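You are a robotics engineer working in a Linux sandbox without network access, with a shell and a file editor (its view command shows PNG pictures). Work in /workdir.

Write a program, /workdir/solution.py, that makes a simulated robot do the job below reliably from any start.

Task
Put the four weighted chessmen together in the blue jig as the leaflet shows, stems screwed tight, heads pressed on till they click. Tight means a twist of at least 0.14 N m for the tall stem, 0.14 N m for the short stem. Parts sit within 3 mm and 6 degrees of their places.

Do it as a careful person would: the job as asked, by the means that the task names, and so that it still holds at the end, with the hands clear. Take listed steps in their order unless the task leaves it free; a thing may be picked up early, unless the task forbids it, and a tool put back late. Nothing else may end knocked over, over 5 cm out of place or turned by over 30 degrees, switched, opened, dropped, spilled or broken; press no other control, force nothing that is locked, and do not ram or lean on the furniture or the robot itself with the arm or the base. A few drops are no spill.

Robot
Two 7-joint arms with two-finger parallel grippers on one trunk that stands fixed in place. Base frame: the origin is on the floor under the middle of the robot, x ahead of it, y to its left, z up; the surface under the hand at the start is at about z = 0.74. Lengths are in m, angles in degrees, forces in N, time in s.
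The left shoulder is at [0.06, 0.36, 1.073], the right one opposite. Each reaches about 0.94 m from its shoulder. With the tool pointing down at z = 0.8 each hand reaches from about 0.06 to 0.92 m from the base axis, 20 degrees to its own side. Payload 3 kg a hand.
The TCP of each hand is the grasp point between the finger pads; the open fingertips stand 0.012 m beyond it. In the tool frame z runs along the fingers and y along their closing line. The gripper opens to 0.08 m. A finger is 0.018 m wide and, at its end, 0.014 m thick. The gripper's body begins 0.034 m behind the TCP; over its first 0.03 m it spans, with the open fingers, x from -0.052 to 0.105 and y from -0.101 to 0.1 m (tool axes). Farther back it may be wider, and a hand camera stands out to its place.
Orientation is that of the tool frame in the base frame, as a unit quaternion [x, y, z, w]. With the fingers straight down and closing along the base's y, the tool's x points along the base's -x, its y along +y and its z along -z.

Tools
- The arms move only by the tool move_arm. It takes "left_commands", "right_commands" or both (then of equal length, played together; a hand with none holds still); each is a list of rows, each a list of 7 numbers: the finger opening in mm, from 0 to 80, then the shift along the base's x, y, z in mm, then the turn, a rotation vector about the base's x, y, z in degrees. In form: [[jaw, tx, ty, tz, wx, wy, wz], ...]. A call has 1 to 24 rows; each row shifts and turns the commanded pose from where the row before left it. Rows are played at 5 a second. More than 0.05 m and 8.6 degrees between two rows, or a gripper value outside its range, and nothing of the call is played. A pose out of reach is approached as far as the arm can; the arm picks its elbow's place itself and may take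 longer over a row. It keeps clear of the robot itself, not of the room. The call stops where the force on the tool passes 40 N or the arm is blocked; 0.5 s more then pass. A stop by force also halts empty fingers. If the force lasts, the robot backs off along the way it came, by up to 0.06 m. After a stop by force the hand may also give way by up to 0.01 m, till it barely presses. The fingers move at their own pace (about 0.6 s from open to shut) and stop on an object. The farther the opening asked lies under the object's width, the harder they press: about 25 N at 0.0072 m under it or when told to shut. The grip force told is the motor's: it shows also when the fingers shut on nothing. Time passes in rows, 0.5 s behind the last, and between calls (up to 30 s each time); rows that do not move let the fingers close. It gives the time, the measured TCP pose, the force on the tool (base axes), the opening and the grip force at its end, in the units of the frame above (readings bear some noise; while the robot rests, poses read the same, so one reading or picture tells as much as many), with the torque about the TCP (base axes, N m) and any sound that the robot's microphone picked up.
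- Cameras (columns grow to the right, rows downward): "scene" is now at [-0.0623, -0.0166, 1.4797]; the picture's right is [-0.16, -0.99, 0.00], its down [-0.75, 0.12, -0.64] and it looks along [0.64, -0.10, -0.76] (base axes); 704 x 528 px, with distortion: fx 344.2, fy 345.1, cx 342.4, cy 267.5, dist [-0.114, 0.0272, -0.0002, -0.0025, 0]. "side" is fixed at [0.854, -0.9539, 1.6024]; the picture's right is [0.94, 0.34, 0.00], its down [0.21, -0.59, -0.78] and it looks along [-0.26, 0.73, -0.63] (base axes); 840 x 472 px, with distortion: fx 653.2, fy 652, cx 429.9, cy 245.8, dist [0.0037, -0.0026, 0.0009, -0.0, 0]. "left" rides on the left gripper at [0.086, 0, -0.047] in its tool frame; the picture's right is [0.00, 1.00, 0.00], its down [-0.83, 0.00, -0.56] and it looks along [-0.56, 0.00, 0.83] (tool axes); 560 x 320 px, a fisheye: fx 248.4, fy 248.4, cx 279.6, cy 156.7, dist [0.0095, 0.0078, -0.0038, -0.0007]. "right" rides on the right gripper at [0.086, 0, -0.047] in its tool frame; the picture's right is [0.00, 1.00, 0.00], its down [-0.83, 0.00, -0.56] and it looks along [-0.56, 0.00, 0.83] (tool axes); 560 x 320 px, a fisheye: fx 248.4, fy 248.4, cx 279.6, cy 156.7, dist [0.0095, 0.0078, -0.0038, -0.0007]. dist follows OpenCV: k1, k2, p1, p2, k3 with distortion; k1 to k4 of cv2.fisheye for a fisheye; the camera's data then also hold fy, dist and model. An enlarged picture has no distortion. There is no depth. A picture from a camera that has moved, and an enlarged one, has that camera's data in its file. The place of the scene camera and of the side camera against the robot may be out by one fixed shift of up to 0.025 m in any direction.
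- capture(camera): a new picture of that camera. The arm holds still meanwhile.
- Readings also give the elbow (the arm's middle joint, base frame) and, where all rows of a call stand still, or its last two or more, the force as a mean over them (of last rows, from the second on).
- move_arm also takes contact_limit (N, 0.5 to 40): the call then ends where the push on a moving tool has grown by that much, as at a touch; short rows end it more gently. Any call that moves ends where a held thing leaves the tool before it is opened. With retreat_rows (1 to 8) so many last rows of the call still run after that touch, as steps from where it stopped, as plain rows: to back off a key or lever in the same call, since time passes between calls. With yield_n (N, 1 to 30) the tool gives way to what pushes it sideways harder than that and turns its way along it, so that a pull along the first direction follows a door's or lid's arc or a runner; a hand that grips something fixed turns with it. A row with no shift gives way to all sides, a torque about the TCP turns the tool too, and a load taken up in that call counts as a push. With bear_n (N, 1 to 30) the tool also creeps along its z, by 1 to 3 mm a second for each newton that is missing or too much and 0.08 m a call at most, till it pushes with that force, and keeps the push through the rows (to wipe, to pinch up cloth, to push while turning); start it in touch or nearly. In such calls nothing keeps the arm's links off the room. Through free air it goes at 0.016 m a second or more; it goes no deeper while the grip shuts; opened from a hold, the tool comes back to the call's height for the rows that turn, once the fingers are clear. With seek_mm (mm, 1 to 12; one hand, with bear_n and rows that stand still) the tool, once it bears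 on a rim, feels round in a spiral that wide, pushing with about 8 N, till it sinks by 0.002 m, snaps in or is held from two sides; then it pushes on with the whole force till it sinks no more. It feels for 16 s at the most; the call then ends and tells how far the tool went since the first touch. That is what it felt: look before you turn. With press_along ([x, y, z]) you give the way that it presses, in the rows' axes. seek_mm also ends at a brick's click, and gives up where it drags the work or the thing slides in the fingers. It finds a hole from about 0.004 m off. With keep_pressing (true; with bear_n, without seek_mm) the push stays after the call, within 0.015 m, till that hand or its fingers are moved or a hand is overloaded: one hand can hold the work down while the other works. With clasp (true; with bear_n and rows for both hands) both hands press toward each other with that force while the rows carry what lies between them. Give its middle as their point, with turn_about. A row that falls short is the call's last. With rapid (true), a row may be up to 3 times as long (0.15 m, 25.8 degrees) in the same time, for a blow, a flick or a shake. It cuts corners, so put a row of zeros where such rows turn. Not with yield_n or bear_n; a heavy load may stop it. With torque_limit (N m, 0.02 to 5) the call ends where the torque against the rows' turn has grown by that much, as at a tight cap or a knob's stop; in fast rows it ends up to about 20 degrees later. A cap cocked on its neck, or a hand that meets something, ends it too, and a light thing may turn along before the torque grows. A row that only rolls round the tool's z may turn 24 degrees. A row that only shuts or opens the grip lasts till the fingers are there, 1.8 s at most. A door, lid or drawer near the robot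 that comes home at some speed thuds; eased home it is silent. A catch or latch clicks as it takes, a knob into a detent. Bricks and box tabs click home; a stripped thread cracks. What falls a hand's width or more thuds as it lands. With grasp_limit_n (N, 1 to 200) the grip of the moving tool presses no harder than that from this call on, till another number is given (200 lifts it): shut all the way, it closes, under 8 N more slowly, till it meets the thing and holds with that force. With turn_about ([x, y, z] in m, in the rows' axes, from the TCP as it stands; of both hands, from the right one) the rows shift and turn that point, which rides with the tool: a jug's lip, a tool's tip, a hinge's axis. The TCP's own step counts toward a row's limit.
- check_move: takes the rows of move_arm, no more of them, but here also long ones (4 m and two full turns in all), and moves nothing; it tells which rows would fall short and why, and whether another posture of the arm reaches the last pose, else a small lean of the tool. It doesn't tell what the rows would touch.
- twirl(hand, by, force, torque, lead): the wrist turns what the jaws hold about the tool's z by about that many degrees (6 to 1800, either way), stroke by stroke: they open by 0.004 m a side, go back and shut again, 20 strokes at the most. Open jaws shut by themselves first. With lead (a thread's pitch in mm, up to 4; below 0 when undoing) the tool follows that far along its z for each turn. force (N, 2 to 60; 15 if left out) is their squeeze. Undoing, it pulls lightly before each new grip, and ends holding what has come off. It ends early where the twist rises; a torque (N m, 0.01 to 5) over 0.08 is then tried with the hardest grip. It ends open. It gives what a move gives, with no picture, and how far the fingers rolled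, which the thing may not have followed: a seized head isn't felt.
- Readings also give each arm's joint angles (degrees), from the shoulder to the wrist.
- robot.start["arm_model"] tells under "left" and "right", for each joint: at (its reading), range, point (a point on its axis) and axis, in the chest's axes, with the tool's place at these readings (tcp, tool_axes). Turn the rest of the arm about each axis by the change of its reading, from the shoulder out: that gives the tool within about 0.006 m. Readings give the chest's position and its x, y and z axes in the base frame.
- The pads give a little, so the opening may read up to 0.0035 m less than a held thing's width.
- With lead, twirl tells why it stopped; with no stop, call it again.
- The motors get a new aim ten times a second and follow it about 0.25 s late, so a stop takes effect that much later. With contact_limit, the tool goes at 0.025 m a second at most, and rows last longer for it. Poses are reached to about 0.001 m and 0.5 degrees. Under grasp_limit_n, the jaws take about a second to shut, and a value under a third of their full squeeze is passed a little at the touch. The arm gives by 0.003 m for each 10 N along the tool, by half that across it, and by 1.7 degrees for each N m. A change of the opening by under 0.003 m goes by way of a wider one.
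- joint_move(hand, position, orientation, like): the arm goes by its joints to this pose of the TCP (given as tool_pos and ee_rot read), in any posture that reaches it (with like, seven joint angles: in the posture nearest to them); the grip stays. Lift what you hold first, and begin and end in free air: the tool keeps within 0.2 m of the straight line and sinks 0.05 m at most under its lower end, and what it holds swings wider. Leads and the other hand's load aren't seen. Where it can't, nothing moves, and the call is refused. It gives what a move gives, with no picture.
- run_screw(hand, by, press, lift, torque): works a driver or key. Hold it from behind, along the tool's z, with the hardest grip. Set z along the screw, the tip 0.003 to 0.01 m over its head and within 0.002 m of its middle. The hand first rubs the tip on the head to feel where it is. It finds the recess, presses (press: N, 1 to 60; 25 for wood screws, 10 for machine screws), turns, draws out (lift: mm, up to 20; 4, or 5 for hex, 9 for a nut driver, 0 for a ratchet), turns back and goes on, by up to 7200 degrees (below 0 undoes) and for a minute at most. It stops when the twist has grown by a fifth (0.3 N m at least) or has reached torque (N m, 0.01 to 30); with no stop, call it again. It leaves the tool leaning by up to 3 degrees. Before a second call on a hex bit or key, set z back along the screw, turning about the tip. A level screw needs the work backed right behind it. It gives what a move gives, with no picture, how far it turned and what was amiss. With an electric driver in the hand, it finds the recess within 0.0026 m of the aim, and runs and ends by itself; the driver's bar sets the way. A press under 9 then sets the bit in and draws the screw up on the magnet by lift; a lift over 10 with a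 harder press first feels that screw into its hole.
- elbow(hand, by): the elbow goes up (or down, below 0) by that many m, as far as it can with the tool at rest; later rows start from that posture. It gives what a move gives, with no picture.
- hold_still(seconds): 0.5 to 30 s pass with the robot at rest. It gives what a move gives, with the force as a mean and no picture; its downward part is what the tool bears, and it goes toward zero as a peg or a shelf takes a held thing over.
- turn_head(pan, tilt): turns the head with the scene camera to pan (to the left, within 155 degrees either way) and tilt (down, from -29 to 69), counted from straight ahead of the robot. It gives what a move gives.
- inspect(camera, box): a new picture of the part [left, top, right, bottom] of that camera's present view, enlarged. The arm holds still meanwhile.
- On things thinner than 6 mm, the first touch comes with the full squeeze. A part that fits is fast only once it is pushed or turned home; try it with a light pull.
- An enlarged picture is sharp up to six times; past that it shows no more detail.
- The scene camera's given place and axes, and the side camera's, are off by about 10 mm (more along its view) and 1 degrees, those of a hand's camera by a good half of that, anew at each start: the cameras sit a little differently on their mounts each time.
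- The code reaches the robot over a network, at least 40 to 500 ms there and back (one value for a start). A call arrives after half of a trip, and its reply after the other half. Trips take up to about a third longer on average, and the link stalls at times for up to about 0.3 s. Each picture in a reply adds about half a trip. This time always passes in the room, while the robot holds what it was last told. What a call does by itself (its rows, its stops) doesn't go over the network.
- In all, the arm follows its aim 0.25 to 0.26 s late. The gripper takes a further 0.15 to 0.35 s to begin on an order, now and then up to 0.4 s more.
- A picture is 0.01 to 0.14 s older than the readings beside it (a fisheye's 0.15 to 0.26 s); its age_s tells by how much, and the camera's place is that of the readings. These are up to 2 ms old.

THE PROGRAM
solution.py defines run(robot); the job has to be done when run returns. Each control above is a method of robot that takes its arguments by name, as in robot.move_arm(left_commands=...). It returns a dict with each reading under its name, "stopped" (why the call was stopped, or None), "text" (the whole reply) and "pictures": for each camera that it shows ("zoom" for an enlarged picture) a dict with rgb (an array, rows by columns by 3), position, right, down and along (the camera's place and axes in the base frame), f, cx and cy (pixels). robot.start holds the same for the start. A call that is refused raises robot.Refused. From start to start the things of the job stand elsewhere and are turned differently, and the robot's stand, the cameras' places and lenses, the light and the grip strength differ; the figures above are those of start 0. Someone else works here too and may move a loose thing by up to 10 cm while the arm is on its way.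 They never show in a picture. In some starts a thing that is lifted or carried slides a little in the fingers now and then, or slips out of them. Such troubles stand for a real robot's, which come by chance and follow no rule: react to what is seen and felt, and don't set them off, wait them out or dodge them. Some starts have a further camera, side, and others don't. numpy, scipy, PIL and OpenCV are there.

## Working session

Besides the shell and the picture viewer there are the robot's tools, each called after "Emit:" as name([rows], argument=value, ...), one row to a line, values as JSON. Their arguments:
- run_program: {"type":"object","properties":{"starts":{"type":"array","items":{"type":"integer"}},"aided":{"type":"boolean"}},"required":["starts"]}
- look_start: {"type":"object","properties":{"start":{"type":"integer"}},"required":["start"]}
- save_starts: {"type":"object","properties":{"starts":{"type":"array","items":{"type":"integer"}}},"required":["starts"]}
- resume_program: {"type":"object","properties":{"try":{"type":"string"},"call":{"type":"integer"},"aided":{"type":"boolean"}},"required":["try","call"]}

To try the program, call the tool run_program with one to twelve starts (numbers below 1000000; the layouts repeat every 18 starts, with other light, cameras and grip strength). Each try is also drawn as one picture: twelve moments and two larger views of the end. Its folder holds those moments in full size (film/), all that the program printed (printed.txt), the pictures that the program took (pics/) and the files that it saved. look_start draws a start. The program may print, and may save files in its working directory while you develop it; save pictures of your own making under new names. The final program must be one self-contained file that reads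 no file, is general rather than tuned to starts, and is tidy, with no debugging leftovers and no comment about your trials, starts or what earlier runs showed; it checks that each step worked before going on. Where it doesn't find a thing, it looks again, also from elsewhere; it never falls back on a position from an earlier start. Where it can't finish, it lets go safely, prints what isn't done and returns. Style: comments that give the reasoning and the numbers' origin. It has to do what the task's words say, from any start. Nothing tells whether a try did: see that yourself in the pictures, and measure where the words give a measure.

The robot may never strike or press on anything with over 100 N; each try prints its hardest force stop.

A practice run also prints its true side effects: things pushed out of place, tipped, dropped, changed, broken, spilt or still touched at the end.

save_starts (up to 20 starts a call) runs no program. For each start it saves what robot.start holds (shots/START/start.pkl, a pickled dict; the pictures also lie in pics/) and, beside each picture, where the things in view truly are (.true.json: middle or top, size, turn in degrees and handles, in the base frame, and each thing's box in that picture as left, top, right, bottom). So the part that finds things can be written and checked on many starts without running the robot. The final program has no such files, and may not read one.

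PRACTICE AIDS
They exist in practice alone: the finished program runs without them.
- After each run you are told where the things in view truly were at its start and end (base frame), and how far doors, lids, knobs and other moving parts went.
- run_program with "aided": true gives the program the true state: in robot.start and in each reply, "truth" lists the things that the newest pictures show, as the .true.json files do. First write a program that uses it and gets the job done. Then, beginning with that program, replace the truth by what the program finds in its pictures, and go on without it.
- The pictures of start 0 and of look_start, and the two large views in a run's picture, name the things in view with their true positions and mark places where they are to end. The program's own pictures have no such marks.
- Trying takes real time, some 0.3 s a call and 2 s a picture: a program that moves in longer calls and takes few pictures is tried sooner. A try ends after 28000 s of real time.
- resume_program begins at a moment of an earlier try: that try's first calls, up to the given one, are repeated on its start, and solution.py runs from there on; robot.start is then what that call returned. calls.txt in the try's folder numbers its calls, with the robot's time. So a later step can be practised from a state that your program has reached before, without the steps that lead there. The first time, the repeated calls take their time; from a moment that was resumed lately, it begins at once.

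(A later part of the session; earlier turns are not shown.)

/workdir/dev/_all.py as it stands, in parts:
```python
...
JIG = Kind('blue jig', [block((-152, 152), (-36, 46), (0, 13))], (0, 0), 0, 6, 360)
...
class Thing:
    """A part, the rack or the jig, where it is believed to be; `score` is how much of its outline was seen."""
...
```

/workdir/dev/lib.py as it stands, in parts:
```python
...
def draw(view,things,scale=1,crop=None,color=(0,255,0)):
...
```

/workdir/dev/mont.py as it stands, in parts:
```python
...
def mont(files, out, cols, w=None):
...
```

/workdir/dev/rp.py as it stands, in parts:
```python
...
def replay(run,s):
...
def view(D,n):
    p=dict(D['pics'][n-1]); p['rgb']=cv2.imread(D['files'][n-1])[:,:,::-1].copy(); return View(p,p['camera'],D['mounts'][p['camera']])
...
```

```bash
cd /workdir; cat dev/lib.py dev/rp.py dev/mock.py dev/build.py; ls dev data data/* runs shots; df -h /workdir | tail -1
```

```text
import glob,sys
src=''.join(open(f).read() for f in sorted(glob.glob('/workdir/dev/src/*.py')))
open('/workdir/dev/_all.py','w').write(src)
sys.path.insert(0,'/workdir/dev')
from _all import *
from data import load,STARTS
from mont import mont
def draw(view,things,scale=1,crop=None,color=(0,255,0)):
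    im=cv2.resize(view.lens['rgb'][:,:,::-1],None,fx=scale,fy=scale,interpolation=cv2.INTER_CUBIC).copy()
    for t in things:
        if not view.shows(t.centre): continue
        for u in (view.project(outline_of(t,view)[0])+0.5)*scale-0.5: cv2.circle(im,(int(round(u[0])),int(round(u[1]))),0 if scale<3 else 1,color,-1)
    if crop is not None:
        c=(view.project(crop[0])*scale).astype(int); h=int(crop[1]*view.sharpness(crop[0])*scale)
        im=cv2.getRectSubPix(im,(2*h,2*h),(float(c[0]),float(c[1])))
    return im
def views_of(D,mounts):
    V={}
    for k,v in D['views'].items():
        cam=k.split('_')[0] if k.startswith(('left','right')) else 'scene'
        V[k]=View(v,cam,mounts[cam])
    return V
KINDS={k.name:k for k in (LARGE_FOOT,SMALL_FOOT,LARGE_WEIGHT,SMALL_WEIGHT,TALL_STEM,SHORT_STEM,KING,QUEEN,BISHOP,ROOK)}
def true_things(T,V=None):
    out=[]
    for t in T:
        k=KINDS[t['name'].replace('steel ','')]
        th=Thing(k,'steel',[t['centre'][0]*1000,t['centre'][1]*1000,t['foot_top_z'][0]*1000],about_z(t['yaw'])); th.true_tilt=t['tilt']
        if k.role!='weight' and V is not None:
            b=np.nanmedian([v.sample('black',th.centre[None])[0] for v in V.values()]); th.tone='white' if b>95 else 'black'
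        out.append(th)
    return out
from lib import *
import pickle,glob,os
def replay(run,s):
    d=f'/workdir/data/{run}/{s}'; D=pickle.load(open(d+'/data.pkl','rb'))
    files=[f for f in sorted(glob.glob(d+'/pics/*.png'),key=lambda f:int(os.path.basename(f).split('_')[0])) if not os.path.basename(f).startswith('000_')]
    assert len(files)==len(D['pics']),(len(files),len(D['pics']))
    D['files']=files
    if 'mounts' not in D:
        m={c:np.zeros(6) for c in ('scene','left','right')}; D['mounts']=m
        n=next(i for i,p in enumerate(D['pics']) if i>12 and p['camera']=='scene')
        V=[view(D,i+1) for i in range(n)]; V=[v for i,v in enumerate(V) if i<9 or v.lens.get('model')=='fisheye']
        j=calibrate(spot_jig(V[0],740),V[1:],m); D['jig']=(j.at,j.axes); pickle.dump(D,open(d+'/data.pkl','wb'))
    return D
def view(D,n):
    p=dict(D['pics'][n-1]); p['rgb']=cv2.imread(D['files'][n-1])[:,:,::-1].copy(); return View(p,p['camera'],D['mounts'][p['camera']])
def thing_of(f,which='found'): return Thing(KINDS[f['kind']],f['tone'],*f[which][:2])
from lib import *
import _all,pickle,time
TB=pickle.load(open('/workdir/data/tables.pkl','rb'))
def table_of(s):
    d=TB[s]; W=Table(Thing(JIG,'blue',*d['jig'])); W.rack=Thing(RACK,'steel',*d['rack']); W.built_over=d['built']; W.furniture=d['furn']
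    W.loose=[Thing(KINDS[k],t,a,x) for k,t,a,x in d['loose']]; return W
class Mock:
    def __init__(s,start):
        s.start=start; s.state={k:v for k,v in start.items() if k.startswith(('left_','right_'))}; s.t=0; s.arms={h:Arm(s,h) for h in ('left','right')}; s.bad=0
    def put(s,h,at,axes):
        s.state[h+'_tool_pos']=at/1000; s.state[h+'_ee_rot']=Rotation.from_matrix(axes).as_quat()
        q=s.arms[h].posture(np.r_[at,yaw_of(axes),lean_of(axes[2])],bend=28,spare_roll=0)
        if q is None: s.bad+=1; print('   unreachable',h,at,yaw_of(axes),lean_of(axes[2]))
        else: s.state[h+'_joint angles']=q
    def reply(s): return dict(s.state,stopped=None,text='',time_s=s.t)
    def move_arm(s,left_commands=None,right_commands=None,**k):
        h='left' if left_commands else 'right'; at=np.array(s.state[h+'_tool_pos'])*1000; axes=Rotation.from_quat(s.state[h+'_ee_rot']).as_matrix()
        for r in left_commands or right_commands:
            assert length(r[1:4])<=50 and (length(r[4:])<=8.6 or length(r[4:6])<1e-6),r
            at=at+r[1:4]; axes=turn(r[4:])@axes; s.t+=0.2
        s.t+=0.8; s.state[h+'_opening']=(r[0] or s.width)/1000; s.put(h,at,axes); return s.reply()
    def joint_move(s,hand,position,orientation,like): s.put(hand,np.array(position)*1000,Rotation.from_quat(orientation).as_matrix()); s.t+=3; return s.reply()
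    def hold_still(s,seconds): s.t+=seconds; return s.reply()
class MJ(Job):
    def check_unmoved(s,*a): pass
    def look_in_hand(s,h): pass
    def look_at(s,hand,thing,pose):
        s.use(hand); hand.travel(Room(s.table),np.r_[pose[:3]-75*tool_axes(*pose[3:])[:,2],pose[3:]])
        if hand.at[2]-pose[2]>95: print('    high look',thing,(hand.at[2]-pose[2]).round())
    def locate(s,part,grip): grip.hand.jaw=grip.opening; s.look_at(grip.hand,part,grip.pose); return part.moved()
    def grasp(s,part,grip):
        s.robot.width=grip.width-1; s.g=grip; super().grasp(part,grip)
    def set_down(s,grip,target):
        super().set_down(grip,target); p=s.table.loose[-1]
        print('  relay',p,grip.hand.side,grip.pose,'cost',round(grip.cost),'->',grip.hand.pose,p.at,round(p.tilt))
def go(s,edit=None):
    R=Mock(pickle.load(open(f'/workdir/shots/{s}/start.pkl','rb'))); J=MJ(R); J.table=table_of(s); J.cameras.capture=lambda c:None; J.use(None); t=time.process_time()
    if edit: edit(J.table)
    print('start',s); costs=[]
    for stage in range(4):
        for name in CHESSMEN:
            home=J.table.home(name,stage)
            try:
                g=J.fetch(home); pose=J.carry(g,home,True); g.hand.descend(pose); g.hand.let_go(g.opening); J.table.seated[name].append(home)
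                g.hand.go_to_height(g.hand.at[2]+30); J.look_at(g.hand,home,pose); costs.append(g.hand.side[0]+str(round(g.cost)))
            except Trouble as e: print('  TROUBLE',name,stage,e); J.table.seated[name].append(home); [setattr(h,'held',None) for h in J.hands]
    print('  ',' '.join(costs),'sim',round(R.t),'cpu',round(time.process_time()-t))
if __name__=='__main__':
    for s in (map(int,sys.argv[1:]) if sys.argv[1:] else STARTS): go(s)
import glob,sys,re
src=''.join(open(f).read() for f in sorted(glob.glob('/workdir/dev/src/*.py')))
if 'final' in sys.argv:
    src=re.sub(r'\n\n# DEV-BEGIN.*?# DEV-END\n','',src,flags=re.S)
    src=''.join(l for l in src.splitlines(True) if not l.rstrip().endswith('# DEV'))
open('/workdir/solution.py','w').write(src)
compile(src,'solution.py','exec'); print(len(src.splitlines()),'lines')
data/cal012.pkl
data/tables.pkl

data:
012_0
012_1
012_10
012_11
012_12
012_15
012_16
012_17
012_2
012_3
012_6
012_8
013
cal012.pkl
tables.pkl

data/012_0:
008_scene.png
009_zoom.png
010_zoom.png
011_zoom.png
012_zoom.png
013_zoom.png
014_zoom.png
015_zoom.png
016_zoom.png
020_left.png
021_zoom.png
025_zoom.png
028_zoom.png
032_zoom.png
035_zoom.png
039_left.png
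040_zoom.png
041_zoom.png
045_left.png
046_zoom.png
047_zoom.png
050_left.png
051_zoom.png
052_zoom.png
056_left.png
057_zoom.png
058_zoom.png
064_right.png
065_zoom.png
068_zoom.png
072_zoom.png
076_zoom.png
079_zoom.png
083_right.png
084_zoom.png
085_zoom.png
088_right.png
090_zoom.png
091_zoom.png
094_right.png
095_zoom.png
096_zoom.png
100_right.png
101_zoom.png
102_zoom.png
data.pkl

data/012_1:
008_scene.png
009_zoom.png
010_zoom.png
011_zoom.png
012_zoom.png
013_zoom.png
014_zoom.png
015_zoom.png
016_zoom.png
020_left.png
021_zoom.png
025_zoom.png
028_zoom.png
032_zoom.png
036_left.png
037_zoom.png
038_zoom.png
042_left.png
043_zoom.png
044_zoom.png
048_left.png
049_zoom.png
050_zoom.png
054_left.png
055_zoom.png
056_zoom.png
062_right.png
063_zoom.png
067_zoom.png
071_zoom.png
074_zoom.png
078_zoom.png
081_zoom.png
085_right.png
086_zoom.png
087_zoom.png
091_right.png
092_zoom.png
093_zoom.png
096_right.png
098_zoom.png
099_zoom.png
102_right.png
103_zoom.png
104_zoom.png
data.pkl

data/012_10:
008_scene.png
009_zoom.png
010_zoom.png
011_zoom.png
012_zoom.png
013_zoom.png
014_zoom.png
015_zoom.png
016_zoom.png
020_left.png
021_zoom.png
025_zoom.png
028_zoom.png
032_zoom.png
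035_zoom.png
039_left.png
040_zoom.png
041_zoom.png
045_left.png
046_zoom.png
047_zoom.png
050_left.png
051_zoom.png
052_zoom.png
056_left.png
057_zoom.png
058_zoom.png
064_right.png
065_zoom.png
068_zoom.png
072_zoom.png
075_zoom.png
079_zoom.png
082_right.png
083_zoom.png
084_zoom.png
088_right.png
089_zoom.png
090_zoom.png
093_right.png
094_zoom.png
095_zoom.png
099_right.png
100_zoom.png
101_zoom.png
data.pkl

data/012_11:
008_scene.png
009_zoom.png
010_zoom.png
011_zoom.png
012_zoom.png
013_zoom.png
014_zoom.png
015_zoom.png
016_zoom.png
020_left.png
021_zoom.png
025_zoom.png
028_zoom.png
032_zoom.png
035_zoom.png
039_left.png
040_zoom.png
041_zoom.png
045_left.png
046_zoom.png
047_zoom.png
050_left.png
051_zoom.png
052_zoom.png
056_left.png
057_zoom.png
058_zoom.png
065_right.png
066_zoom.png
070_zoom.png
073_zoom.png
077_zoom.png
080_zoom.png
084_right.png
085_zoom.png
086_zoom.png
090_right.png
091_zoom.png
092_zoom.png
095_right.png
096_zoom.png
097_zoom.png
101_right.png
102_zoom.png
103_zoom.png
data.pkl

data/012_12:
008_scene.png
009_zoom.png
010_zoom.png
011_zoom.png
012_zoom.png
013_zoom.png
014_zoom.png
015_zoom.png
016_zoom.png
020_left.png
021_zoom.png
025_zoom.png
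029_zoom.png
032_zoom.png
036_zoom.png
039_zoom.png
043_left.png
044_zoom.png
045_zoom.png
049_left.png
050_zoom.png
051_zoom.png
054_left.png
055_zoom.png
057_zoom.png
060_left.png
061_zoom.png
062_zoom.png
069_right.png
070_zoom.png
074_zoom.png
077_zoom.png
081_zoom.png
085_right.png
086_zoom.png
087_zoom.png
090_right.png
091_zoom.png
093_zoom.png
096_right.png
097_zoom.png
098_zoom.png
102_right.png
103_zoom.png
104_zoom.png
data.pkl

data/012_15:
008_scene.png
009_zoom.png
010_zoom.png
011_zoom.png
012_zoom.png
013_zoom.png
014_zoom.png
015_zoom.png
016_zoom.png
020_left.png
021_zoom.png
024_zoom.png
028_zoom.png
031_zoom.png
035_left.png
036_zoom.png
037_zoom.png
040_left.png
041_zoom.png
042_zoom.png
046_left.png
047_zoom.png
048_zoom.png
051_left.png
052_zoom.png
053_zoom.png
060_right.png
061_zoom.png
064_zoom.png
068_zoom.png
071_zoom.png
075_zoom.png
078_zoom.png
082_right.png
083_zoom.png
084_zoom.png
087_right.png
088_zoom.png
089_zoom.png
093_right.png
094_zoom.png
095_zoom.png
098_right.png
099_zoom.png
100_zoom.png
data.pkl

data/012_16:
008_scene.png
009_zoom.png
010_zoom.png
011_zoom.png
012_zoom.png
013_zoom.png
014_zoom.png
015_zoom.png
016_zoom.png
020_left.png
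021_zoom.png
025_zoom.png
028_zoom.png
032_zoom.png
036_left.png
037_zoom.png
038_zoom.png
041_left.png
042_zoom.png
044_zoom.png
047_left.png
048_zoom.png
049_zoom.png
053_left.png
054_zoom.png
055_zoom.png
061_right.png
062_zoom.png
066_zoom.png
070_zoom.png
074_zoom.png
077_zoom.png
081_zoom.png
085_right.png
086_zoom.png
087_zoom.png
090_right.png
091_zoom.png
093_zoom.png
096_right.png
097_zoom.png
098_zoom.png
102_right.png
103_zoom.png
104_zoom.png
data.pkl

data/012_17:
008_scene.png
009_zoom.png
010_zoom.png
011_zoom.png
012_zoom.png
013_zoom.png
014_zoom.png
015_zoom.png
016_zoom.png
020_left.png
021_zoom.png
024_zoom.png
028_zoom.png
031_zoom.png
035_zoom.png
038_zoom.png
042_left.png
043_zoom.png
044_zoom.png
047_left.png
048_zoom.png
049_zoom.png
053_left.png
054_zoom.png
055_zoom.png
059_left.png
060_zoom.png
061_zoom.png
067_right.png
068_zoom.png
072_zoom.png
075_zoom.png
079_zoom.png
082_right.png
083_zoom.png
084_zoom.png
088_right.png
089_zoom.png
090_zoom.png
094_right.png
095_zoom.png
096_zoom.png
099_right.png
100_zoom.png
101_zoom.png
data.pkl

data/012_2:
008_scene.png
009_zoom.png
010_zoom.png
011_zoom.png
012_zoom.png
013_zoom.png
014_zoom.png
015_zoom.png
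016_zoom.png
020_left.png
021_zoom.png
025_zoom.png
028_zoom.png
032_zoom.png
036_left.png
037_zoom.png
038_zoom.png
042_left.png
043_zoom.png
044_zoom.png
048_left.png
049_zoom.png
050_zoom.png
054_left.png
055_zoom.png
056_zoom.png
062_right.png
063_zoom.png
067_zoom.png
071_zoom.png
074_zoom.png
078_zoom.png
082_zoom.png
086_right.png
087_zoom.png
088_zoom.png
091_right.png
093_zoom.png
094_zoom.png
097_right.png
098_zoom.png
100_zoom.png
103_right.png
104_zoom.png
106_zoom.png
data.pkl

data/012_3:
008_scene.png
009_zoom.png
010_zoom.png
011_zoom.png
012_zoom.png
013_zoom.png
014_zoom.png
015_zoom.png
016_zoom.png
020_left.png
021_zoom.png
025_zoom.png
028_zoom.png
032_zoom.png
035_zoom.png
039_left.png
040_zoom.png
041_zoom.png
045_left.png
046_zoom.png
047_zoom.png
050_left.png
051_zoom.png
052_zoom.png
056_left.png
057_zoom.png
058_zoom.png
064_right.png
065_zoom.png
069_zoom.png
072_zoom.png
076_zoom.png
079_zoom.png
083_right.png
084_zoom.png
085_zoom.png
089_right.png
090_zoom.png
091_zoom.png
094_right.png
095_zoom.png
096_zoom.png
100_right.png
101_zoom.png
102_zoom.png
data.pkl

data/012_6:
008_scene.png
009_zoom.png
010_zoom.png
011_zoom.png
012_zoom.png
013_zoom.png
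014_zoom.png
015_zoom.png
016_zoom.png
020_left.png
021_zoom.png
025_zoom.png
029_zoom.png
032_zoom.png
036_zoom.png
039_zoom.png
043_left.png
044_zoom.png
045_zoom.png
049_left.png
050_zoom.png
051_zoom.png
055_left.png
056_zoom.png
057_zoom.png
060_left.png
061_zoom.png
062_zoom.png
069_right.png
070_zoom.png
074_zoom.png
077_zoom.png
081_zoom.png
084_right.png
086_zoom.png
087_zoom.png
090_right.png
091_zoom.png
092_zoom.png
096_right.png
097_zoom.png
098_zoom.png
102_right.png
103_zoom.png
104_zoom.png
data.pkl

data/012_8:
008_scene.png
009_zoom.png
010_zoom.png
011_zoom.png
012_zoom.png
013_zoom.png
014_zoom.png
015_zoom.png
016_zoom.png
020_left.png
021_zoom.png
025_zoom.png
028_zoom.png
032_zoom.png
036_zoom.png
039_left.png
040_zoom.png
041_zoom.png
045_left.png
046_zoom.png
047_zoom.png
051_left.png
052_zoom.png
053_zoom.png
057_left.png
058_zoom.png
059_zoom.png
065_right.png
066_zoom.png
070_zoom.png
074_zoom.png
078_zoom.png
081_zoom.png
085_zoom.png
089_right.png
090_zoom.png
091_zoom.png
094_right.png
096_zoom.png
097_zoom.png
100_right.png
101_zoom.png
103_zoom.png
106_right.png
107_zoom.png
108_zoom.png
data.pkl

data/013:
0
10
15
8

dev:
_all.py
base.py
build.py
c1.py
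data.py
e1.py
e2.py
e3.py
e4.py
e5.py
e6.py
e7.py
e8.py
hand_old.py
jigfit.py
k008.npy
lib.py
mk_tables.py
mock.py
mont.py
rect.py
rp.py
showlog.sh
src
t1.py
t10.py
t11.py
t12.py
t13.py
t2.py
t3.py
t4.py
t5.py
t6.py
t7.py
t8.py
t9.py
truth.py

runs:
002_start0
003_start0
004_start0
005_start0
006_start0
007_start0
008_start0
008_start1
008_start2
009_start0
010_start0
011_start0
012_start0
012_start1
012_start10
012_start11
012_start12
012_start15
012_start16
012_start17
012_start2
012_start3
012_start6
012_start8
013_start0
013_start10
013_start15
013_start8

shots:
0
1
10
11
12
13
14
15
16
17
2
3
4
5
6
7
8
9
/dev/vda        252G  3.0G   79G   4% /
```

```bash
cd /workdir; grep -v '  \. ' data/013/10/log.txt | cut -c1-220 | sed -n 1,60p
```

```text
 124.4 jig [593.6  50.3 740.6] 90.0 0.88 {'scene': array([-7.8,  6.5, 15.1,  0.5, -0.3, -0.7]), 'left': array([ 3.8,  1.5,  9.6, -0.2, -0. , -0. ]), 'right': array([ 4.3,  0.3, -0.9, -0.2, -0.3,  0.2])}
 124.4 stock ['white tall stem [ 685. -168.  740.] 0 0.87', 'black queen head [691. 259. 740.] 0 0.84', 'black tall stem [ 454. -243.  741.] 0 0.83', 'black short stem [ 522. -144.  740.] 0 0.82', 'steel large weight [78
 124.4 move white king head [600.8 -56.  748.7] right [600.8 -56.  773.7  39.    0. ] cost 0.0 to [432.  -48.  740.6] 0.0
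 146.8 locate white king head pic 38 score 0.81 moved [-0.1  0.9  0. ] [ 0.  -0.  -0.6] true-found [ 0.3 -0.9 -0.6] yaw 0 tilt 0
 162.3 gripped white king head width 26.0 opening 24.4
 167.3 in hand white king head pic 40 score 0.33 moved [-1.7  0.5  0.5] [ 0.2  2.4 -0. ] true-found [-1.4 -2.  -0.4] yaw 0 tilt 1
 181.9 move black small foot [802.8 338.9 740.3] left [802.9 339.  758.8 286.6   0. ] cost 55.6 to [593.6 -63.7 748.6] 0.0
 192.1 locate black small foot pic 43 score 0.77 moved [ 0.7 -0.6 -0.1] [0.  0.  2.6] true-found [-0.5  0.7 -0.5] yaw 1 tilt 0
 202.6 gripped black small foot width 40.0 opening 39.2
 202.6 TROUBLE rook 0 there is no room to put the black small foot down
 206.3 in hand black small foot pic 45 score 0.69 moved [-0.1 -0.2  0.3] [-0.1  0.7 -0.1] true-found [-0.1  2.5 -0.5] yaw 0 tilt 0
 262.1 stock ['white tall stem [ 685. -168.  740.] 0 0.89', 'black tall stem [ 454. -243.  741.] 0 0.84', 'black queen head [691. 258. 741.] 0 0.83', 'white short stem [ 756. -264.  740.] 0 0.83', 'steel large weight [78
 262.1 move black small foot [768.6 385.6 740.2] left [768.7 385.6 758.7 282.7   0. ] cost 40.0 to [593.6 -63.7 748.6] 0.0
 283.5 locate black small foot pic 65 score 0.85 moved [-0.2 -1.3 -0.1] [0.1 0.  2. ] true-found [-0.4  0.7 -0.5] yaw 0 tilt 0
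 293.5 gripped black small foot width 40.0 opening 39.0
 303.0 in hand black small foot pic 67 score 0.62 moved [-1.4 -0.5  0.1] [-0.1  0.5 -0.1] true-found [-0.2  1.7 -0.5] yaw 0 tilt 0
 308.5 touched at 0.02 [ 0.6 -0.4]
 313.9 placed black small foot pic 69 score 0.65 moved [ 0.4 -0.9 -0.7] [-0.1 -0.4  0.2] true-found [0.  1.6 0.1] yaw 0 tilt 0
 313.9 move white small foot [464.1 155.7 740.7] left [464.1 155.7 759.2 259.2   0. ] cost 0.0 to [593.6  12.3 748.6] 0.0
 319.3 locate white small foot pic 72 score 0.95 moved [-0.4 -1.2 -0. ] [ 0.1 -0.   0.5] true-found [ 0.3  1.5 -0.6] yaw -1 tilt 0
 326.2 gripped white small foot width 40.0 opening 39.3
 331.5 in hand white small foot pic 74 score 0.63 moved [ 1.1 -0.1 -0.6] [-0.1  0.5  0. ] true-found [ 0.8  0.9 -0.4] yaw 0 tilt 0
 340.0 touched at 2.85 [ 0.3 -1.2]
 344.8 sought to -0.15 [ 0.5 -1.4]
 350.1 placed white small foot pic 76 score 0.66 moved [ 0.9 -0.6  0.5] [ 0.  -0.2  0.4] true-found [-0.5  0.3 -1.1] yaw 0 tilt 0
 350.1 move black large foot [760.1 524.2 740. ] left [760.2 524.2 758.5 328.3   0. ] cost 0.0 to [593.6  88.3 748.6] 0.0
 356.3 locate black large foot pic 79 score 0.75 moved [ 0.1 -1.  -0.1] [ 0.   0.  -1.4] true-found [-0.2  0.7 -0.6] yaw 0 tilt 0
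 365.4 gripped black large foot width 46.0 opening 45.4
 375.1 in hand black large foot pic 81 score 0.67 moved [-1.3 -0.1  0. ] [-0.1  0.8 -0. ] true-found [ 0.6  1.6 -0.4] yaw 0 tilt 0
 384.5 touched at -0.16 [ 0.4 -0.2]
 389.8 placed black large foot pic 83 score 0.84 moved [-0.  -2.6 -1.1] [ 2.6 -0.1 -0.3] true-found [0.4 2.3 0.5] yaw 0 tilt 0
 389.8 move white large foot [673.8 400.3 740.5] left [673.9 400.4 759.  247.3   0. ] cost 0.0 to [593.6 164.3 748.6] 0.0
 394.5 locate white large foot pic 86 score 0.89 moved [-0.7 -1.2 -0.1] [ 0.1 -0.  -0.7] true-found [ 0.9  0.8 -0.5] yaw 0 tilt 0
 402.0 gripped white large foot width 46.0 opening 45.4
 407.8 in hand white large foot pic 88 score 0.65 moved [ 0.1 -0.3  2.6] [-0.1 -0.4  0. ] true-found [-0.2  0.5 -0.8] yaw 0 tilt 1
 413.7 touched at 3.24 [-0.1 -0.6]
 422.4 sought to 3.33 [ 0.7 -0.9]
 422.4 TROUBLE king 0 the white large foot does not go into its place
 426.9 in hand white large foot pic 90 score 0.82 moved [-0.2 -0.6  3.6] [-0.2 -0.6 -0.1] true-found [ 0.8  1.  -0.8] yaw 0 tilt 0
 482.9 stock ['white tall stem [ 685. -168.  740.] 0 0.89', 'black queen head [691. 258. 741.] 0 0.84', 'white short stem [ 756. -264.  740.] 0 0.83', 'steel large weight [785.  66. 740.] 0 0.83', 'black tall stem [ 454.
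 482.9 move white large foot [599.3 289.  741.4] left [599.3 289.  759.9 269.5   0. ] cost 40.0 to [593.6 164.3 748.6] 0.0
 501.4 locate white large foot pic 110 score 0.96 moved [ 0.4 -0.7 -0.1] [0.1 0.  0.6] true-found [ 0.3  0.7 -0.6] yaw 0 tilt 0
 512.8 gripped white large foot width 46.0 opening 45.0
 517.4 in hand white large foot pic 112 score 0.62 moved [ 0.1 -0.4 -0.7] [-0.   0.1  0. ] true-found [-0.   0.9 -0.4] yaw 0 tilt 0
 526.6 touched at -0.06 [ 0.  -0.5]
 532.1 placed white large foot pic 114 score 0.77 moved [ 0.  -2.5 -1.5] [ 2.3 -0.5 -0.5] true-found [0.4 3.2 0.9] yaw 0 tilt 0
 532.1 move steel small weight [671.5 202.4 740.3] left [671.5 202.4 754.3 210.    0. ] cost 150.54 to [593.6 -63.7 762.6] 0.0
 539.3 locate steel small weight pic 117 score 0.81 moved [-0.2 -0.5 -0. ] [ 0. -0. -0.] true-found [ 0.7  1.1 -0.6] yaw -22 tilt 0
 549.0 gripped steel small weight width 23.0 opening 22.0
 555.9 in hand steel small weight pic 119 score 0.66 moved [-0.1 -0.1  0.1] [-0.  -0.9 -0. ] true-found [ 0.9  0.6 -0.8] yaw -22 tilt 0
 561.0 touched at 18.29 [0.6 0.7]
 566.9 sought to 0.49 [-1.3  0.2]
 572.0 placed steel small weight pic 121 score 0.28 moved [ 0.1 -0.6  3.3] [-0.  0.  0.] true-found [-0.7  1.3 -3.9] yaw -111 tilt 0
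 572.0 move steel small weight [561.1 371.7 740.9] left [561.1 371.7 754.9 270.    0. ] cost 0.0 to [593.6  12.3 762.6] 0.0
 580.4 locate steel small weight pic 124 score 0.92 moved [ 0.4 -0.4 -0. ] [ 0. -0. -0.] true-found [-0.5  0.7 -0.6] yaw -124 tilt 0
 586.2 gripped steel small weight width 22.8 opening 22.1
 593.9 in hand steel small weight pic 126 score 0.35 moved [ 0.2 -0.  -0.7] [-0.  -2.3 -0. ] true-found [ 0.   0.3 -1.3] yaw -124 tilt 0
 607.7 touched at -0.11 [ 0.  -0.8]
 613.0 placed steel small weight pic 128 score 0.27 moved [ 0.7 -0.2  4.1] [-0.  0. -0.] true-found [-0.3 -0.  -4.7] yaw 146 tilt 0
 613.0 move steel large weight [785.   65.6 740.1] left [785.   65.6 754.1  -0.    0. ] cost 458.29 to [593.6  88.3 762.6] 0.0
```

```bash
cd /workdir; cat dev/t13.py; cat dev/mont.py; cat dev/mk_tables.py; cat dev/t7.py
```

```text
from rp import *
def radius(z): return np.interp(z,[0,3,4.2,10,16,22,29,32],[10,10,8.5,8.5,10.2,10,7,3.5])
th,z=np.meshgrid(np.arange(-180,180,1.),np.arange(32,4,-0.2))
P=np.stack([radius(z)*np.cos(np.radians(th)),radius(z)*np.sin(np.radians(th)),z],-1)
items=[]
D=replay('013',8); C=[view(D,i) for i in range(37,66,2)]; b=Thing(BISHOP,'white',[724.3,-110.7,749.3],about_z(-75))
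items+=[(b,v) for v in best_views(C,b.centre)]
for s in (0,15):
    D=replay('013',s)
    for f in D['fits']:
        if f['kind']=='bishop head': t=thing_of(f); items.append((t.moved(axes=about_z(f['truth']['yaw'])),view(D,f['n'])))
ims=[]
for b,v in items:
    W=b.place(P); n=unit((P*[1,1,0])@b.axes.T); face=(n*unit(v.eye-W)).sum(-1)
    im=np.nan_to_num(v.sample('black',W))*(face>0.05); ims.append(cv2.cvtColor(np.clip(im,0,255).astype(np.uint8),cv2.COLOR_GRAY2BGR))
    for a in (90,180,270): ims[-1][::4,a]=(0,0,255)
    for zz in (12,17,22,27): ims[-1][int((32-zz)/.2),::6]=(0,255,0)
mont(ims,'../pics/a.png',3,500)
import sys, cv2, numpy as np
def mont(files, out, cols, w=None):
    ims=[cv2.imread(f) if isinstance(f,str) else f for f in files]
    if w: ims=[cv2.resize(i,(w,int(i.shape[0]*w/i.shape[1])),interpolation=cv2.INTER_AREA) for i in ims]
    H=max(i.shape[0] for i in ims); W=max(i.shape[1] for i in ims)
    rows=(len(ims)+cols-1)//cols
    m=np.zeros((rows*H,cols*W,3),np.uint8)
    for k,i in enumerate(ims):
        m[k//cols*H:k//cols*H+i.shape[0],k%cols*W:k%cols*W+i.shape[1]]=i
        if isinstance(files[k],str): cv2.putText(m,files[k].split('/')[-1][:-4],(k%cols*W+4,k//cols*H+14),0,0.45,(0,0,255),1)
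    cv2.imwrite(out,m)
if __name__=='__main__':
    mont(sys.argv[4:],sys.argv[1],int(sys.argv[2]),int(sys.argv[3]))
from lib import *
import pickle
cal=pickle.load(open('/workdir/data/cal012.pkl','rb')); out={}
for s in STARTS:
    D=load(s); at,ax,mounts=cal[s][:3]; V=views_of(D,mounts)
    use=[v for k,v in V.items() if k.startswith('tile') or k[-5:-1]=='_sur' or k=='scene']
    W=Table(Thing(JIG,'blue',at,ax)); W.map_furniture(use,V['scene']); W.take_stock(use)
    print(s,'missing',[(k.name,t) for k,t in W.missing()],[p.mean(0).round() for p in W.unknown],W.rack.at,min(t.score for t in W.loose),flush=True)
    out[s]=dict(jig=(at,ax),rack=(W.rack.at,W.rack.axes),built=W.built_over,furn=W.furniture,loose=[(t.kind.name,t.tone,t.at,t.axes) for t in W.loose])
pickle.dump(out,open('/workdir/data/tables.pkl','wb'))
from lib import *
import time,pickle
np.set_printoptions(suppress=True,precision=2,linewidth=200)
cal=pickle.load(open('/workdir/data/cal012.pkl','rb'))
ims=[]
for s in (map(int,sys.argv[1:]) if sys.argv[1:] else STARTS):
    D=load(s); at,ax,mounts=cal[s][:3]; V=views_of(D,mounts); T=true_things(D['truth'],V)
    use=[v for k,v in V.items() if k.startswith('tile') or k[-5:-1]=='_sur' or k=='scene']
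    t=time.time(); W=Table(Thing(JIG,'blue',at,ax)); W.map_furniture(use,V['scene']); t1=time.time()-t
    up,fa=W.take_stock(use)
    print(s,'%.1f %.1fs'%(t1,time.time()-t),len(W.furniture),'rack',W.rack and (W.rack.at.round(),round(W.rack.yaw),round(W.rack.score,2)),'missing',[(k.name,t) for k,t in W.missing()])
    line=[]
    for t in T:
        m=[f for f in W.loose if f.kind is t.kind and f.tone==t.tone and length((f.centre-t.centre)[:2])<12]
        rivals=[f for f in up+fa if (f.kind is not t.kind or f.tone!=t.tone) and length((f.centre-t.centre)[:2])<25]
        r=max([f.score for f in rivals],default=0)
        if not m: print('   MISS',t,t.at,[(str(f),round(f.score,2),round(f.tilt)) for f in up+fa if length((f.centre-t.centre)[:2])<25])
        elif m[0].score<0.6 or m[0].score-r<0.15 or length((m[0].at-t.at)[:2])>2.5 or m[0].tilt>3: print('   weak',t,t.at,m[0].at-t.at,round(m[0].score,2),'rival',round(r,2),'tilt',round(m[0].tilt),t.true_tilt,round(bearing(m[0].axes[:,2])))
    far=[f for f in up+fa if min(length((f.centre-t.centre)[:2]) for t in T)>25]
    print('   best ghost',[(str(f),f.at.round(),round(f.score,2)) for f in sorted(far,key=lambda f:-f.score)[:1]])
    im=np.zeros(GRID.shape[:2]+(3,),np.uint8); im[...,0]=W.built_over*120
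    P=W.obstacles(); P=P[np.argsort(P[:,2])]; ij=((P[:,:2]-GRID[0,0,:2])/CELL).round().astype(int); ok=(ij>=0).all(1)&(ij<im.shape[:2]).all(1)
    im[ij[ok,0],ij[ok,1],1]=np.clip(80+(P[ok,2]-740)*2,0,255); ims.append(im[::-1,::-1].copy())
mont(ims,'../pics/a.png',3,640)
```

```bash
cd /workdir/dev; cat > t14.py <<'EOF'
from rp import *
ims=[]
for s in (0,8,10):
    D=replay('013',s); jig=Thing(JIG,'blue',*D['jig'])
    for f in D['fits']:
        if f['tag']=='placed' and 'weight' in f['kind']:
            v=view(D,f['n']); ims.append(draw(v,[],1))
mont(ims,'../pics/a.png',4,400)
EOF
OMP_NUM_THREADS=1 python3 t14.py
```

```text
(no output)
```

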